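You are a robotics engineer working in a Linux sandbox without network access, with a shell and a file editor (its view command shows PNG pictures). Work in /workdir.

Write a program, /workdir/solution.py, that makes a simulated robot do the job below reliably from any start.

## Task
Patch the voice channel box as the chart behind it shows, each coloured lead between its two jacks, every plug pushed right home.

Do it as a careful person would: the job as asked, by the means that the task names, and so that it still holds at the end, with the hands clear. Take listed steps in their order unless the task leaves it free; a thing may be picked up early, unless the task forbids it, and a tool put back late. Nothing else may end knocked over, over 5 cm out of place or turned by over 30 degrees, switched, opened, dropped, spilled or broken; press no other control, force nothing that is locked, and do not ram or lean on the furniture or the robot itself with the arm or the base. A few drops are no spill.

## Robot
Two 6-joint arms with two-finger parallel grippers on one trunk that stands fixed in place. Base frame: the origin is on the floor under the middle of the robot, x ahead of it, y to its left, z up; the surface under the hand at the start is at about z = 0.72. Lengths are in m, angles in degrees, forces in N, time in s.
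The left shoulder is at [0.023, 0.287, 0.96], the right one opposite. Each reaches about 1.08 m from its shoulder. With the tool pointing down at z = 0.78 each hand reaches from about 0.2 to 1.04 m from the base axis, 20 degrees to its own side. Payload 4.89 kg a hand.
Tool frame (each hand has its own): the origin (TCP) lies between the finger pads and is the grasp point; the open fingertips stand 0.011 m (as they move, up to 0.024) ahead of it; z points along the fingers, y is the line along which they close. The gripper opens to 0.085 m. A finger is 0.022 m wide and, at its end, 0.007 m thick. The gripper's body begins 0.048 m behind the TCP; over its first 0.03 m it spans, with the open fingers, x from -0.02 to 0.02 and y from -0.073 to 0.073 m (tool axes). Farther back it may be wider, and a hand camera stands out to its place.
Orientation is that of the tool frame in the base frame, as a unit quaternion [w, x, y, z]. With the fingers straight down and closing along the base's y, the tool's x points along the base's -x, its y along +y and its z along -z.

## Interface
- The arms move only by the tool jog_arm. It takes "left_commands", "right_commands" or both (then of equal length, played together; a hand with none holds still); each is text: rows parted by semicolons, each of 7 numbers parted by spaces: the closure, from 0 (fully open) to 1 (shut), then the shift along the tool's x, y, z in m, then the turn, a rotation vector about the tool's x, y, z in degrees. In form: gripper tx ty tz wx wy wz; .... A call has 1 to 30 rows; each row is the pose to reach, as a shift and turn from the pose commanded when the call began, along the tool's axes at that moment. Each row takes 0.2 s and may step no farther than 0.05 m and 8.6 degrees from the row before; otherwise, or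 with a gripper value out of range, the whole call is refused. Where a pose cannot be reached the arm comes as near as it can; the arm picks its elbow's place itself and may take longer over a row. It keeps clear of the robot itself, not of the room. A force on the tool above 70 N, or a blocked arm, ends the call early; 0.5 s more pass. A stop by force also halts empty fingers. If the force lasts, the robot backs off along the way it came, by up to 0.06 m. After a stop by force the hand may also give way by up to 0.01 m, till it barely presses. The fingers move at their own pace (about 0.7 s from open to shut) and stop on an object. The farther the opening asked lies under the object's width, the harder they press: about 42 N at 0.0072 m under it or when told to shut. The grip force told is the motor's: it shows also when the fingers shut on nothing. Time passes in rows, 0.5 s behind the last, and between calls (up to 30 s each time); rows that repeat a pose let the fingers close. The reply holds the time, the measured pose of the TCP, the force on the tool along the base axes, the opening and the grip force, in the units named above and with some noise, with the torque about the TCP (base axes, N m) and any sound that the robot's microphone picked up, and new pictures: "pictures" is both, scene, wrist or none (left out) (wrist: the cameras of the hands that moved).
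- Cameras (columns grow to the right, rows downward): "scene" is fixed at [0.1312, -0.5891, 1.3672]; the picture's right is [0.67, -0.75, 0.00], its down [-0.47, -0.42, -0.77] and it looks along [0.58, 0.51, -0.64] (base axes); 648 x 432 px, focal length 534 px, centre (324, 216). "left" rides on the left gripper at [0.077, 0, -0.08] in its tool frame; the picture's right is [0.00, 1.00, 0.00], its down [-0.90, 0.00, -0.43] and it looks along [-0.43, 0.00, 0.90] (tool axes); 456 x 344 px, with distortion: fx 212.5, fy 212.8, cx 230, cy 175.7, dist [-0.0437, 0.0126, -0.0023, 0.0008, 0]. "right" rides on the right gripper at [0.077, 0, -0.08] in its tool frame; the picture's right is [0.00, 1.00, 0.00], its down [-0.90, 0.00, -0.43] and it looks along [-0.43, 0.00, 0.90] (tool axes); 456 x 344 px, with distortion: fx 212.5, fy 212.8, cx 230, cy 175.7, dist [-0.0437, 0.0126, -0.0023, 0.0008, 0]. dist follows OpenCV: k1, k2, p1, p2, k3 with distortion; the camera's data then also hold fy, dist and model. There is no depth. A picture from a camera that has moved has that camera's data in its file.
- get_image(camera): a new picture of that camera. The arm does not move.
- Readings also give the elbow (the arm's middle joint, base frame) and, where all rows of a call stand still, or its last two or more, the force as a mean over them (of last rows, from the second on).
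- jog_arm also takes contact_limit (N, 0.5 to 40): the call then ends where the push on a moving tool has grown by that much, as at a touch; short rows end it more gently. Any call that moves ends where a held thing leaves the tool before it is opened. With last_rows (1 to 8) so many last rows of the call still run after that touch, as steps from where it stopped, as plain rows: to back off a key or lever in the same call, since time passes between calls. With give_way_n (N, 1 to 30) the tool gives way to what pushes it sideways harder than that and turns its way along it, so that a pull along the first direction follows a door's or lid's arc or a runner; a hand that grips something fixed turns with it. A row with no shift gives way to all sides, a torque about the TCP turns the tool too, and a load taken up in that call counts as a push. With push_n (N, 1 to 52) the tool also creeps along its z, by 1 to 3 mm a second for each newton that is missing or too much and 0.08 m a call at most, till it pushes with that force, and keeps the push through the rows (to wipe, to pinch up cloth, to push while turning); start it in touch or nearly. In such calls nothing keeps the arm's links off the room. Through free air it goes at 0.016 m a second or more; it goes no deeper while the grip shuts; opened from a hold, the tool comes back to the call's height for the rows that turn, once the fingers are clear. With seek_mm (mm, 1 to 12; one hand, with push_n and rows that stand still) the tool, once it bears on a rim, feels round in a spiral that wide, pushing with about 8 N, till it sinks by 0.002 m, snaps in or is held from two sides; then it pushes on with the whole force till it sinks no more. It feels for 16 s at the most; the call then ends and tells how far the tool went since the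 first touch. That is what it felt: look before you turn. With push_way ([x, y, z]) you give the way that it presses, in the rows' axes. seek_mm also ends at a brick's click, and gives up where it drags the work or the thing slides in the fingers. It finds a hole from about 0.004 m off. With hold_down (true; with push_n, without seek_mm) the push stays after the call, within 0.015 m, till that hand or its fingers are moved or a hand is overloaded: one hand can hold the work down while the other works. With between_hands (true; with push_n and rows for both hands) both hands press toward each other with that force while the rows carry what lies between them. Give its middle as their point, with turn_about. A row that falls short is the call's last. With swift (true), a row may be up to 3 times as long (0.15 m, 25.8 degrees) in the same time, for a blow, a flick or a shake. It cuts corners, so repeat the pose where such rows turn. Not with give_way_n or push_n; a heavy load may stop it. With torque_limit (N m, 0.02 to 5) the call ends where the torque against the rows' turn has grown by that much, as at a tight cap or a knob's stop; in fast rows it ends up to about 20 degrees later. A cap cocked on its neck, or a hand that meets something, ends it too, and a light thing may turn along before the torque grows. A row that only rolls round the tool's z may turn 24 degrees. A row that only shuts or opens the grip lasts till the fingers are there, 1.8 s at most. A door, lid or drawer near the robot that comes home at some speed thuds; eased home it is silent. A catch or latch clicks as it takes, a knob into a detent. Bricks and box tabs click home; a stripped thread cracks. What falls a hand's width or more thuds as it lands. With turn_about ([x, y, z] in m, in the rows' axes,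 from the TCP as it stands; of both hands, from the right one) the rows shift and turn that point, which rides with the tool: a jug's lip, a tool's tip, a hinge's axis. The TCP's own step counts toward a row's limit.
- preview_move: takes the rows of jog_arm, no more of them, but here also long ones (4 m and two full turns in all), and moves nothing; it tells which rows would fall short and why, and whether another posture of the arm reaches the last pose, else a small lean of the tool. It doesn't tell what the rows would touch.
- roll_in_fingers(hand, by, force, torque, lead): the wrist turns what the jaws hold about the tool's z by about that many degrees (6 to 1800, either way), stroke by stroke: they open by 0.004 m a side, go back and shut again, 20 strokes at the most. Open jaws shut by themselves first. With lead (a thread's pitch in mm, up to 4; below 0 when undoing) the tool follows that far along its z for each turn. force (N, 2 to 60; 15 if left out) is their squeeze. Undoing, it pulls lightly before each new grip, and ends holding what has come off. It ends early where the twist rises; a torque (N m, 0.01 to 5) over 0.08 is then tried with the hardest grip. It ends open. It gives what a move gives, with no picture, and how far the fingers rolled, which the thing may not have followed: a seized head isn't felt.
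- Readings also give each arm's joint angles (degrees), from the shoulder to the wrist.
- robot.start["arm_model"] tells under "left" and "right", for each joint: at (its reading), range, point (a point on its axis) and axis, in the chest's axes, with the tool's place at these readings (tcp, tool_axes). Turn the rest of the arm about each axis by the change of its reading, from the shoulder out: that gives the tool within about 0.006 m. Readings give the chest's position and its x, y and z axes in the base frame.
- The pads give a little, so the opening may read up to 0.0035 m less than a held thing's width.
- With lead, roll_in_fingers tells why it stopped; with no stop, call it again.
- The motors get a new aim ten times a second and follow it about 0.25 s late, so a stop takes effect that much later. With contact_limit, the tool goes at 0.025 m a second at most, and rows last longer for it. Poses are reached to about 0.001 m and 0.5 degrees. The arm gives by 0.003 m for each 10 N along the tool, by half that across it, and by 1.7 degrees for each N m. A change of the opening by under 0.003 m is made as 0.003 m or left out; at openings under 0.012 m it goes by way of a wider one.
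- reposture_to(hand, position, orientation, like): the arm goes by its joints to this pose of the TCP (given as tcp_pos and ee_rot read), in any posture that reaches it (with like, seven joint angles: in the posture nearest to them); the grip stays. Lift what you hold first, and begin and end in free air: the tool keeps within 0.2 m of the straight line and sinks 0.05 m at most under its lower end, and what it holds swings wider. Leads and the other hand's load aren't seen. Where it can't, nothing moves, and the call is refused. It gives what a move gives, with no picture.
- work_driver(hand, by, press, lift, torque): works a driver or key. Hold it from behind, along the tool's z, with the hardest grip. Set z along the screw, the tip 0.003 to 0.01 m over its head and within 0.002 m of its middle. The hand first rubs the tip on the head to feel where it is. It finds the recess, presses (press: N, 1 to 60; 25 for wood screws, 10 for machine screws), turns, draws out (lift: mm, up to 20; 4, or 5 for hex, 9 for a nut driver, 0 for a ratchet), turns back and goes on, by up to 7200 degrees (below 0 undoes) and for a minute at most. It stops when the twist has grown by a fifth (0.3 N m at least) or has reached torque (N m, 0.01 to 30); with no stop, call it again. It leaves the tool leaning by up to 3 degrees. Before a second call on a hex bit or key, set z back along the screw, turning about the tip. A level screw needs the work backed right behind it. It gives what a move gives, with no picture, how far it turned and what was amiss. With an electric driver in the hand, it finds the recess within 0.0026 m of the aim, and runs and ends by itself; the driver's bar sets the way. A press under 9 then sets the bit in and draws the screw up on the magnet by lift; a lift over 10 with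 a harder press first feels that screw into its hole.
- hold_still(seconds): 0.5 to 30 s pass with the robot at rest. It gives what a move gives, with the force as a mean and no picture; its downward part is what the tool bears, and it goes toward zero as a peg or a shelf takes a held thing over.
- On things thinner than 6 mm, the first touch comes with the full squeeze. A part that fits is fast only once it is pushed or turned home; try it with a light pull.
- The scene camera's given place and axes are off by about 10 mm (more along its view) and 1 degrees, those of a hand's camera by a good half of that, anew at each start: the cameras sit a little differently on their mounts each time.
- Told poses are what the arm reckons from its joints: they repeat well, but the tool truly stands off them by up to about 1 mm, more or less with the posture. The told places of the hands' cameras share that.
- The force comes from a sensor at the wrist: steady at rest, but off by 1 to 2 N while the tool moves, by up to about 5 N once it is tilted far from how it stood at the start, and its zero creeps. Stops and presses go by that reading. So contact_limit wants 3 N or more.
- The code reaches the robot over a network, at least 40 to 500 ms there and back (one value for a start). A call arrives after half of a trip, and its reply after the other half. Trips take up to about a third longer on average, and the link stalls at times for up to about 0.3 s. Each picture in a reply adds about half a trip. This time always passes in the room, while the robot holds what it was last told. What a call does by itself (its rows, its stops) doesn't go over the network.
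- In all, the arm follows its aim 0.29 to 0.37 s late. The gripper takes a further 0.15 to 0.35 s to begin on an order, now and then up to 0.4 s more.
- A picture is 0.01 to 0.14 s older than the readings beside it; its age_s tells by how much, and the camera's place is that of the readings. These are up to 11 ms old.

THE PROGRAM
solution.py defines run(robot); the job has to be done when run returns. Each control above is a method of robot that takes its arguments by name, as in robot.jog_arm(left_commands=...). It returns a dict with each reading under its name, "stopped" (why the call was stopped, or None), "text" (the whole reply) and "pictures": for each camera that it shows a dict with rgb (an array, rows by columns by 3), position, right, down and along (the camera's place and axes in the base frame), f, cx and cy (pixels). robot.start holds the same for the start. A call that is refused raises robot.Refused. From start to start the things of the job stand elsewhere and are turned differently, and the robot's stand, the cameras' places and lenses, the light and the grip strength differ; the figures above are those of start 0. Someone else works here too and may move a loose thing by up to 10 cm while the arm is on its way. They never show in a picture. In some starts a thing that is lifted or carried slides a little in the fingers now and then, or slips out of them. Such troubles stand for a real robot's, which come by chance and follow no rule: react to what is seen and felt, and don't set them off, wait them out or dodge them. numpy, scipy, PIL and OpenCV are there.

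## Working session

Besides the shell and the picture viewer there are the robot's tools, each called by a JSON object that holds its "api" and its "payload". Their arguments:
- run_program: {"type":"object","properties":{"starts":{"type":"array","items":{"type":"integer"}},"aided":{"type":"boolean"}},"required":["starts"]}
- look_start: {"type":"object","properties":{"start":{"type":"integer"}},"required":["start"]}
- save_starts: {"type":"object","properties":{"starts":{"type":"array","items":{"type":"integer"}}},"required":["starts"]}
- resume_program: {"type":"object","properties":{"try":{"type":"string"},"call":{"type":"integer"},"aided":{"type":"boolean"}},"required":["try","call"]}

Start 0 reads:
clock: 0.0
left_tcp_pos: [0.6084, 0.1292, 1.0018]
left_ee_rot: [0.0, 0.0, 1.0, 0.0]
left_force: [0.0, 0.0, 0.0]
left_torque: [0.0, 0.0, 0.0]
left_opening: 0.0853
left_gripper_force: 0.1
left_joint angles: [15.4, 18.2, 0.0, 89.6, 107.8, 90.0, 15.4]
left_elbow: [0.1859, 0.378, 1.3638]
right_tcp_pos: [0.5275, -0.3745, 1.076]
right_ee_rot: [0.001, 0.0, 1.0, -0.002]
right_force: [0.0, 0.0, 0.0]
right_torque: [0.0, 0.0, 0.0]
right_opening: 0.0853
right_gripper_force: 0.1
right_joint angles: [-10.9, -4.9, 0.0, 104.6, 99.7, 90.2, -10.9]
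right_elbow: [0.026, -0.406, 1.383]
chest position: [-0.0001, -0.0001, 0.9602]
chest axes: [[1.0, -0.0002, 0.0], [0.0002, 1.0, 0.0], [0.0, 0.0, 1.0]]
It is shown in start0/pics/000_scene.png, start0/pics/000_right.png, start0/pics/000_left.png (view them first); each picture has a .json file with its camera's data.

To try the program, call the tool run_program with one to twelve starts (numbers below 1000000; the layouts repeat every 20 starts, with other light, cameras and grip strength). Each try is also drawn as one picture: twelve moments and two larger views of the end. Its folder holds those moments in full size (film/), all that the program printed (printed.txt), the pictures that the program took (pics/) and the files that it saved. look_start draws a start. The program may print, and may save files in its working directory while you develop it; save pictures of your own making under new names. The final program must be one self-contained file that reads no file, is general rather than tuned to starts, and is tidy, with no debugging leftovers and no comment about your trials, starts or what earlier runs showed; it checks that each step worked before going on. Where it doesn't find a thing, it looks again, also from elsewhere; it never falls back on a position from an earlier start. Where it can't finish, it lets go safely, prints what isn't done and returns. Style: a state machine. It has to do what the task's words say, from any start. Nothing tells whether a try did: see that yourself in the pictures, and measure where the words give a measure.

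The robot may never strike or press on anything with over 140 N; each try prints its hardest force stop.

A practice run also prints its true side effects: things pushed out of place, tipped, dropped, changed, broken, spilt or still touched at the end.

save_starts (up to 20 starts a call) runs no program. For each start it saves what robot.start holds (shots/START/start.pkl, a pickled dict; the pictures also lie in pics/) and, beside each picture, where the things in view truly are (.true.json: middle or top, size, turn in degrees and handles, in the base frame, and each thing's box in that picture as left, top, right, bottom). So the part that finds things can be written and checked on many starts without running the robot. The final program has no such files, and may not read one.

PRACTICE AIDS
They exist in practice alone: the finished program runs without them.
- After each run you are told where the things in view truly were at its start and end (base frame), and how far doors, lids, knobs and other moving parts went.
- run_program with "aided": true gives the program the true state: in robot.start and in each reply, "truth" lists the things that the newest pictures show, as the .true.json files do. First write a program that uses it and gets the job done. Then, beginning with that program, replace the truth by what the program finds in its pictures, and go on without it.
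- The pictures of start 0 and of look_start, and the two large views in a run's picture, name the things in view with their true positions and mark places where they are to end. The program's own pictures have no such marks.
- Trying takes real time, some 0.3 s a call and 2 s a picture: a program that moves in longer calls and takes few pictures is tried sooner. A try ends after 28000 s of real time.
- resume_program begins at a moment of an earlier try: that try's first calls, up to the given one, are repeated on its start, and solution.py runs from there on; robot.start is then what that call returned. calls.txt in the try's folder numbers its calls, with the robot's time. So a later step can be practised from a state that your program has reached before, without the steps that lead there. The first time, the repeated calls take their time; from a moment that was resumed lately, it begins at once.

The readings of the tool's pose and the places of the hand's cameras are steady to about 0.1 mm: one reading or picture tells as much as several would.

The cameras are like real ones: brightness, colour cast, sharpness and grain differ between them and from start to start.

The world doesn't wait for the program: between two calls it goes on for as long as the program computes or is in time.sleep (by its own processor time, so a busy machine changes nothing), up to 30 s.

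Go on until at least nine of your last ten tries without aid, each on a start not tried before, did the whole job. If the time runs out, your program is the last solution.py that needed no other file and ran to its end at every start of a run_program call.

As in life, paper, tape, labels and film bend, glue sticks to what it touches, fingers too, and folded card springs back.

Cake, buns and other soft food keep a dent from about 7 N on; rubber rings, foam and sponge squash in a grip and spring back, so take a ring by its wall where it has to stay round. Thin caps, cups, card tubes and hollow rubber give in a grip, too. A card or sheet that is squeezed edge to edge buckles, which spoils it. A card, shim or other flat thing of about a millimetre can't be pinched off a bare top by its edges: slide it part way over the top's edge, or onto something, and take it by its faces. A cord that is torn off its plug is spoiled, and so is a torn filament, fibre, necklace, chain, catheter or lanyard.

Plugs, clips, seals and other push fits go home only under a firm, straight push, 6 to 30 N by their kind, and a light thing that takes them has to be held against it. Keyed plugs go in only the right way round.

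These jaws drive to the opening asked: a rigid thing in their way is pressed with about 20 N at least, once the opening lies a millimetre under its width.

```bash
cd /workdir && ls -laR . | head -50 && nproc && free -g && python3 -c "import numpy, scipy, cv2, PIL; print(numpy.__version__, scipy.__version__, cv2.__version__, PIL.__version__)"; python3 --version
```

```text
.:
total 16
drwxr-xr-x  4 agent agent 4096 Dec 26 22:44 .
drwxr-xr-x 22 root  root  4096 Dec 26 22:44 ..
drwxr-xr-x  2 agent agent 4096 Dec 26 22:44 pics
drwxr-xr-x  3 agent agent 4096 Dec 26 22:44 start0

./pics:
total 8
drwxr-xr-x 2 agent agent 4096 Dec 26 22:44 .
drwxr-xr-x 4 agent agent 4096 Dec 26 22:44 ..

./start0:
total 12
drwxr-xr-x 3 agent agent 4096 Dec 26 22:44 .
drwxr-xr-x 4 agent agent 4096 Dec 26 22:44 ..
drwxr-xr-x 2 agent agent 4096 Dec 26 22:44 pics

./start0/pics:
total 920
drwxr-xr-x 2 agent agent   4096 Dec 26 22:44 .
drwxr-xr-x 3 agent agent   4096 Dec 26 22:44 ..
-rw-r--r-- 1 agent agent    272 Jan  1  1970 000_left.json
-rw-r--r-- 1 agent agent 265024 Jan  1  1970 000_left.png
-rw-r--r-- 1 agent agent    272 Jan  1  1970 000_right.json
-rw-r--r-- 1 agent agent 242247 Jan  1  1970 000_right.png
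-rw-r--r-- 1 agent agent    198 Jan  1  1970 000_scene.json
-rw-r--r-- 1 agent agent 407993 Jan  1  1970 000_scene.png
2
               total        used        free      shared  buff/cache   available
Mem:               3           0           3           0           0           3
Swap:              0           0           0
2.3.5 1.16.1 4.12.0 12.3.0
Python 3.13.15
```

View /workdir/start0/pics/000_scene.png

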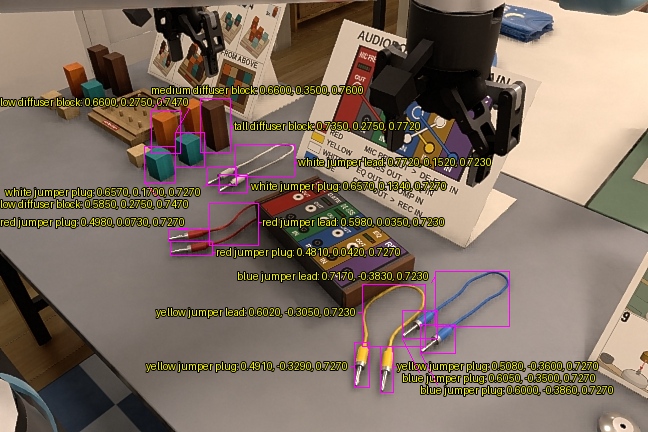

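View /workdir/start0/pics/000_right.png

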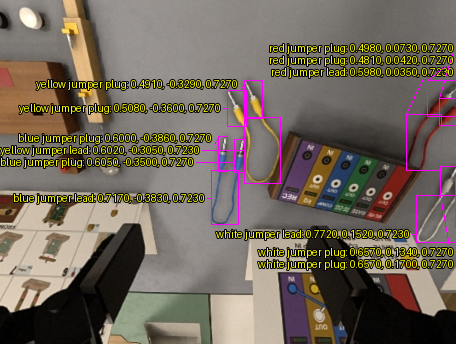

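View /workdir/start0/pics/000_left.png

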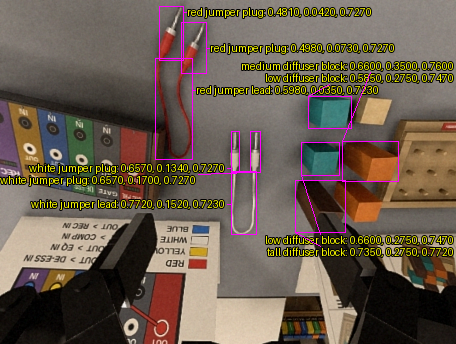

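{"api": "save_starts", "payload": {"starts": [0,1,2,3,4,5,6,7,8,9,10,11,12,13,14,15,16,17,18,19]}}

```text
shots/0: start.pkl, pics/000_scene.true.json, pics/000_right.true.json, pics/000_left.true.json
shots/1: start.pkl, pics/000_scene.true.json, pics/000_right.true.json, pics/000_left.true.json
shots/2: start.pkl, pics/000_scene.true.json, pics/000_right.true.json, pics/000_left.true.json
shots/3: start.pkl, pics/000_scene.true.json, pics/000_right.true.json, pics/000_left.true.json
shots/4: start.pkl, pics/000_scene.true.json, pics/000_right.true.json, pics/000_left.true.json
shots/5: start.pkl, pics/000_scene.true.json, pics/000_right.true.json, pics/000_left.true.json
shots/6: start.pkl, pics/000_scene.true.json, pics/000_right.true.json, pics/000_left.true.json
shots/7: start.pkl, pics/000_scene.true.json, pics/000_right.true.json, pics/000_left.true.json
shots/8: start.pkl, pics/000_scene.true.json, pics/000_right.true.json, pics/000_left.true.json
shots/9: start.pkl, pics/000_scene.true.json, pics/000_right.true.json, pics/000_left.true.json
shots/10: start.pkl, pics/000_scene.true.json, pics/000_right.true.json, pics/000_left.true.json
shots/11: start.pkl, pics/000_scene.true.json, pics/000_right.true.json, pics/000_left.true.json
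shots/12: start.pkl, pics/000_scene.true.json, pics/000_right.true.json, pics/000_left.true.json
shots/13: start.pkl, pics/000_scene.true.json, pics/000_right.true.json, pics/000_left.true.json
shots/14: start.pkl, pics/000_scene.true.json, pics/000_right.true.json, pics/000_left.true.json
shots/15: start.pkl, pics/000_scene.true.json, pics/000_right.true.json, pics/000_left.true.json
shots/16: start.pkl, pics/000_scene.true.json, pics/000_right.true.json, pics/000_left.true.json
shots/17: start.pkl, pics/000_scene.true.json, pics/000_right.true.json, pics/000_left.true.json
shots/18: start.pkl, pics/000_scene.true.json, pics/000_right.true.json, pics/000_left.true.json
shots/19: start.pkl, pics/000_scene.true.json, pics/000_right.true.json, pics/000_left.true.json
```

```bash
cd /workdir && cat start0/pics/*.json
```

```text
{"position": [0.5314, 0.1296, 1.082], "right": [0.0014, 1.0, -0.0], "down": [0.9025, -0.0012, 0.4306], "along": [0.4306, -0.0006, -0.9025], "f": 212.5, "cx": 230.0, "cy": 175.7, "fy": 212.8, "dist": [-0.0437, 0.0126, -0.0023, 0.0008, 0], "model": "radial", "age_s": 0.027}{"position": [0.45, -0.3736, 1.1557], "right": [0.0003, 1.0, -0.0027], "down": [0.9021, 0.001, 0.4317], "along": [0.4317, -0.0026, -0.902], "f": 212.5, "cx": 230.0, "cy": 175.7, "fy": 212.8, "dist": [-0.0437, 0.0126, -0.0023, 0.0008, 0], "model": "radial", "age_s": 0.028}{"position": [0.1312, -0.5891, 1.3672], "right": [0.665, -0.7468, 0.0], "down": [-0.4748, -0.4228, -0.7719], "along": [0.5765, 0.5133, -0.6358], "f": 534.4, "cx": 324.0, "cy": 216.0, "age_s": 0.105}
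```

```bash
cd /workdir && ls -R shots/0; cat shots/0/pics/000_scene.true.json; echo; cat shots/0/pics/000_right.true.json; echo; python3 -c "
import pickle
s=pickle.load(open('shots/0/start.pkl','rb'))
for k,v in s.items():
    if k=='pictures':
        for c,p in v.items():
            print(c,{kk:(vv if kk!='rgb' else vv.shape) for kk,vv in p.items()})
    else: print(k,repr(v))
"
```

```text
shots/0:
pics
start.pkl

shots/0/pics:
000_left.json
000_left.png
000_left.true.json
000_right.json
000_right.png
000_right.true.json
000_scene.json
000_scene.png
000_scene.true.json
{"time_s": 0.0, "things": [{"name": "red jumper lead", "centre": [0.598, 0.035, 0.723], "corners": [[0.663, 0.023, 0.722], [0.663, 0.047, 0.722], [0.529, 0.056, 0.727], [0.512, 0.024, 0.727]], "top_z": 0.727, "box": [209, 203, 258, 245]}, {"name": "red jumper plug", "centre": [0.481, 0.042, 0.727], "size": [0.013, 0.013, 0.071], "yaw": -120.0, "tilt": 90, "foot_top_z": [0.72, 0.733], "box": [170, 241, 212, 255]}, {"name": "red jumper plug", "centre": [0.498, 0.073, 0.727], "size": [0.013, 0.013, 0.071], "yaw": -120.0, "tilt": 90, "foot_top_z": [0.72, 0.733], "box": [168, 229, 209, 241]}, {"name": "yellow jumper lead", "centre": [0.602, -0.305, 0.723], "corners": [[0.663, -0.319, 0.722], [0.656, -0.283, 0.722], [0.522, -0.312, 0.727], [0.54, -0.344, 0.727]], "top_z": 0.727, "box": [362, 284, 425, 346]}, {"name": "yellow jumper plug", "centre": [0.491, -0.329, 0.727], "size": [0.013, 0.013, 0.071], "yaw": -62.0, "tilt": 90, "foot_top_z": [0.72, 0.733], "box": [354, 342, 369, 387]}, {"name": "yellow jumper plug", "centre": [0.508, -0.36, 0.727], "size": [0.013, 0.013, 0.071], "yaw": -62.0, "tilt": 90, "foot_top_z": [0.72, 0.733], "box": [380, 346, 393, 392]}, {"name": "white jumper lead", "centre": [0.772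, 0.152, 0.723], "corners": [[0.837, 0.138, 0.722], [0.836, 0.165, 0.722], [0.693, 0.17, 0.727], [0.693, 0.134, 0.727]], "top_z": 0.727, "box": [235, 144, 294, 176]}, {"name": "white jumper plug", "centre": [0.657, 0.134, 0.727], "size": [0.013, 0.013, 0.071], "yaw": -90.0, "tilt": 90, "foot_top_z": [0.72, 0.733], "box": [219, 174, 247, 192]}, {"name": "white jumper plug", "centre": [0.657, 0.17, 0.727], "size": [0.013, 0.013, 0.071], "yaw": -90.0, "tilt": 90, "foot_top_z": [0.72, 0.733], "box": [207, 167, 236, 185]}, {"name": "blue jumper lead", "centre": [0.717, -0.383, 0.723], "corners": [[0.784, -0.382, 0.722], [0.64, -0.355, 0.727], [0.636, -0.39, 0.727], [0.78, -0.408, 0.722]], "top_z": 0.727, "box": [435, 271, 509, 326]}, {"name": "blue jumper plug", "centre": [0.605, -0.35, 0.727], "size": [0.013, 0.013, 0.071], "yaw": -98.0, "tilt": 90, "foot_top_z": [0.72, 0.733], "box": [402, 310, 437, 338]}, {"name": "blue jumper plug", "centre": [0.6, -0.386, 0.727], "size": [0.013, 0.013, 0.071], "yaw": -98.0, "tilt": 90, "foot_top_z": [0.72, 0.733], "box": [420, 324, 455, 353]}, {"name": "low diffuser block", "centre": [0.585, 0.275, 0.747], "size": [0.038, 0.038, 0.055], "yaw": -87.0, "tilt": 0, "foot_top_z": [0.72, 0.775], "box": [144, 146, 175, 182]}, {"name": "low diffuser block", "centre": [0.66, 0.275, 0.747], "size": [0.038, 0.038, 0.055], "yaw": -88.0, "tilt": 0, "foot_top_z": [0.72, 0.775], "box": [175, 132, 204, 167]}, {"name": "tall diffuser block", "centre": [0.735, 0.275, 0.772], "size": [0.038, 0.038, 0.105], "yaw": -94.0, "tilt": 0, "foot_top_z": [0.72, 0.825], "box": [200, 98, 230, 152]}, {"name": "medium diffuser block", "centre": [0.66, 0.35, 0.76], "size": [0.038, 0.038, 0.08], "yaw": -87.0, "tilt": 0, "foot_top_z": [0.72, 0.8], "box": [151, 110, 180, 153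]}]}
{"time_s": 0.0, "things": [{"name": "red jumper lead", "centre": [0.598, 0.035, 0.723], "corners": [[0.663, 0.023, 0.722], [0.663, 0.047, 0.722], [0.529, 0.056, 0.727], [0.512, 0.024, 0.727]], "top_z": 0.727, "box": [406, 114, 441, 170]}, {"name": "red jumper plug", "centre": [0.481, 0.042, 0.727], "size": [0.013, 0.013, 0.071], "yaw": -120.0, "tilt": 90, "foot_top_z": [0.72, 0.733], "box": [427, 80, 463, 116]}, {"name": "red jumper plug", "centre": [0.498, 0.073, 0.727], "size": [0.013, 0.013, 0.071], "yaw": -120.0, "tilt": 90, "foot_top_z": [0.72, 0.733], "box": [439, 98, 465, 125]}, {"name": "yellow jumper lead", "centre": [0.602, -0.305, 0.723], "corners": [[0.663, -0.319, 0.722], [0.656, -0.283, 0.722], [0.522, -0.312, 0.727], [0.54, -0.344, 0.727]], "top_z": 0.727, "box": [244, 117, 280, 183]}, {"name": "yellow jumper plug", "centre": [0.491, -0.329, 0.727], "size": [0.013, 0.013, 0.071], "yaw": -62.0, "tilt": 90, "foot_top_z": [0.72, 0.733], "box": [244, 80, 262, 118]}, {"name": "yellow jumper plug", "centre": [0.508, -0.36, 0.727], "size": [0.013, 0.013, 0.071], "yaw": -62.0, "tilt": 90, "foot_top_z": [0.72, 0.733], "box": [227, 90, 246, 126]}, {"name": "white jumper lead", "centre": [0.772, 0.152, 0.723], "corners": [[0.837, 0.138, 0.722], [0.836, 0.165, 0.722], [0.693, 0.17, 0.727], [0.693, 0.134, 0.727]], "top_z": 0.727, "box": [416, 195, 457, 242]}, {"name": "white jumper plug", "centre": [0.657, 0.134, 0.727], "size": [0.013, 0.013, 0.071], "yaw": -90.0, "tilt": 90, "foot_top_z": [0.72, 0.733], "box": [440, 166, 458, 195]}, {"name": "white jumper plug", "centre": [0.657, 0.17, 0.727], "size": [0.013, 0.013, 0.071], "yaw": -90.0, "tilt": 90, "foot_top_z": [0.72, 0.733], "box": [455, 178, 464, 196]}, {"name": "blue jumper lead", "centre": [0.717, -0.383,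 0.723], "corners": [[0.784, -0.382, 0.722], [0.64, -0.355, 0.727], [0.636, -0.39, 0.727], [0.78, -0.408, 0.722]], "top_z": 0.727, "box": [211, 170, 238, 224]}, {"name": "blue jumper plug", "centre": [0.605, -0.35, 0.727], "size": [0.013, 0.013, 0.071], "yaw": -98.0, "tilt": 90, "foot_top_z": [0.72, 0.733], "box": [234, 139, 245, 172]}, {"name": "blue jumper plug", "centre": [0.6, -0.386, 0.727], "size": [0.013, 0.013, 0.071], "yaw": -98.0, "tilt": 90, "foot_top_z": [0.72, 0.733], "box": [218, 136, 227, 171]}, {"name": "low diffuser block", "centre": [0.585, 0.275, 0.747], "size": [0.038, 0.038, 0.055], "yaw": -87.0, "tilt": 0, "foot_top_z": [0.72, 0.775]}, {"name": "low diffuser block", "centre": [0.66, 0.275, 0.747], "size": [0.038, 0.038, 0.055], "yaw": -88.0, "tilt": 0, "foot_top_z": [0.72, 0.775]}, {"name": "tall diffuser block", "centre": [0.735, 0.275, 0.772], "size": [0.038, 0.038, 0.105], "yaw": -94.0, "tilt": 0, "foot_top_z": [0.72, 0.825]}, {"name": "medium diffuser block", "centre": [0.66, 0.35, 0.76], "size": [0.038, 0.038, 0.08], "yaw": -87.0, "tilt": 0, "foot_top_z": [0.72, 0.8]}]}
stopped None
text 'clock: 0.0\nleft_tcp_pos: [0.6084, 0.1292, 1.0018]\nleft_ee_rot: [0.0, 0.0, 1.0, 0.0]\nleft_force: [0.0, 0.0, 0.0]\nleft_torque: [0.0, 0.0, 0.0]\nleft_opening: 0.0853\nleft_gripper_force: 0.1\nleft_joint angles: [15.4, 18.2, 0.0, 89.6, 107.8, 90.0, 15.4]\nleft_elbow: [0.1859, 0.378, 1.3638]\nright_tcp_pos: [0.5275, -0.3745, 1.076]\nright_ee_rot: [0.001, 0.0, 1.0, -0.002]\nright_force: [0.0, 0.0, 0.0]\nright_torque: [0.0, 0.0, 0.0]\nright_opening: 0.0853\nright_gripper_force: 0.1\nright_joint angles: [-10.9, -4.9, 0.0, 104.6, 99.7, 90.2, -10.9]\nright_elbow: [0.026, -0.406, 1.383]\nchest position: [-0.0001, -0.0001, 0.9602]\nchest axes: [[1.0, -0.0002, 0.0], [0.0002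, 1.0, 0.0], [0.0, 0.0, 1.0]]'
clock 0.0
left_tcp_pos [0.6084, 0.1292, 1.0018]
left_ee_rot [0.0, 0.0, 1.0, 0.0]
left_force [0.0, 0.0, 0.0]
left_torque [0.0, 0.0, 0.0]
left_opening 0.0853
left_gripper_force 0.1
left_joint angles [15.4, 18.2, 0.0, 89.6, 107.8, 90.0, 15.4]
left_elbow [0.1859, 0.378, 1.3638]
right_tcp_pos [0.5275, -0.3745, 1.076]
right_ee_rot [0.001, 0.0, 1.0, -0.002]
right_force [0.0, 0.0, 0.0]
right_torque [0.0, 0.0, 0.0]
right_opening 0.0853
right_gripper_force 0.1
right_joint angles [-10.9, -4.9, 0.0, 104.6, 99.7, 90.2, -10.9]
right_elbow [0.026, -0.406, 1.383]
chest position [-0.0001, -0.0001, 0.9602]
chest axes [[1.0, -0.0002, 0.0], [0.0002, 1.0, 0.0], [0.0, 0.0, 1.0]]
scene {'position': array([ 0.1312, -0.5891,  1.3672]), 'right': array([ 0.665 , -0.7468,  0.    ]), 'down': array([-0.4748, -0.4228, -0.7719]), 'along': array([ 0.5765,  0.5133, -0.6358]), 'f': 534.4, 'cx': 324.0, 'cy': 216.0, 'age_s': 0.105, 'rgb': (432, 648, 3)}
right {'position': array([ 0.45  , -0.3736,  1.1557]), 'right': array([ 3.0e-04,  1.0e+00, -2.7e-03]), 'down': array([0.9021, 0.001 , 0.4317]), 'along': array([ 0.4317, -0.0026, -0.902 ]), 'f': 212.5, 'cx': 230.0, 'cy': 175.7, 'fy': 212.8, 'dist': array([-0.0437,  0.0126, -0.0023,  0.0008,  0.    ]), 'model': 'radial', 'age_s': 0.028, 'rgb': (344, 456, 3)}
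left {'position': array([0.5314, 0.1296, 1.082 ]), 'right': array([ 0.0014,  1.    , -0.    ]), 'down': array([ 0.9025, -0.0012,  0.4306]), 'along': array([ 4.306e-01, -6.000e-04, -9.025e-01]), 'f': 212.5, 'cx': 230.0, 'cy': 175.7, 'fy': 212.8, 'dist': array([-0.0437,  0.0126, -0.0023,  0.0008,  0.    ]), 'model': 'radial', 'age_s': 0.027, 'rgb': (344, 456, 3)}
arm_model {'left': {'at': [15.44, 18.2, 0.0, 89.59, 107.8, 89.98, 15.42], 'range': [[-170.0, 170.0], [-95.0, 112.0], [0.0, 0.0], [2.0, 164.0], [-66.0, 273.0], [-170.0, 170.0], [-175.0, 175.0]], 'point': [[0.06, 0.42, 0.0], [0.0233, 0.287, 0.0], [0.0233, 0.287, 0.0], [0.1861, 0.3779, 0.4037], [0.5459, 0.2785, 0.284], [0.512, 0.1561, 0.284], [0.6084, 0.1294, 0.184]], 'axis': [[0.0, 0.0, -1.0], [0.2663, 0.9639, 0.0], [0.0, 0.0, 0.0], [0.2663, 0.9639, 0.0], [-0.2663, -0.9639, 0.0], [0.9639, -0.2663, 0.0002], [-0.0001, 0.0004, 1.0]], 'slides': [False, False, False, False, False, False, False], 'tcp': [0.6085, 0.1294, 0.0419], 'tool_axes': [[-1.0, 0.0005, -0.0001], [0.0005, 1.0, -0.0004], [0.0001, -0.0004, -1.0]]}, 'right': {'at': [-10.91, -4.91, 0.0, 104.56, 99.74, 90.16, -10.93], 'range': [[-170.0, 170.0], [-95.0, 112.0], [0.0, 0.0], [2.0, 164.0], [-66.0, 273.0], [-170.0, 170.0], [-175.0, 175.0]], 'point': [[0.06, -0.42, 0.0], [0.0861, -0.2845, 0.0], [0.0861, -0.2845, 0.0], [0.0256, -0.4062, 0.4234], [0.4051, -0.4794, 0.3577], [0.4291, -0.3547, 0.3577], [0.5274, -0.3739, 0.2579]], 'axis': [[0.0, 0.0, 1.0], [0.1892, 0.9819, 0.0], [0.0, 0.0, 0.0], [0.1892, 0.9819, 0.0], [-0.1892, -0.9819, 0.0], [-0.9819, 0.1892, -0.0016], [0.001, -0.0031, -1.0]], 'slides': [False, False, False, False, False, False, False], 'tcp': [0.5275, -0.3743, 0.1159], 'tool_axes': [[-1.0, -0.0003, -0.001], [-0.0003, 1.0, -0.0031], [0.001, -0.0031,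 -1.0]]}}
```

```bash
cd /workdir && mkdir -p dev && cat > dev/mont.py <<'E'
import sys, cv2, numpy as np
def mont(files, cols, out, scale=1.0):
    ims=[cv2.imread(f) if isinstance(f,str) else f for f in files]
    h=max(i.shape[0] for i in ims); w=max(i.shape[1] for i in ims)
    rows=(len(ims)+cols-1)//cols
    M=np.zeros((rows*h,cols*w,3),np.uint8)
    for k,i in enumerate(ims):
        r,c=divmod(k,cols); M[r*h:r*h+i.shape[0],c*w:c*w+i.shape[1]]=i
    if scale!=1: M=cv2.resize(M,None,fx=scale,fy=scale,interpolation=cv2.INTER_CUBIC if scale>1 else cv2.INTER_AREA)
    cv2.imwrite(out,M)
E
cd dev; python3 -c "
from mont import *
for j in range(4):
    mont([f'../shots/{i}/pics/000_scene.png' for i in range(j*6,min(20,j*6+6))],3,f'm{j}.png')
"
```

```text
(no output)
```

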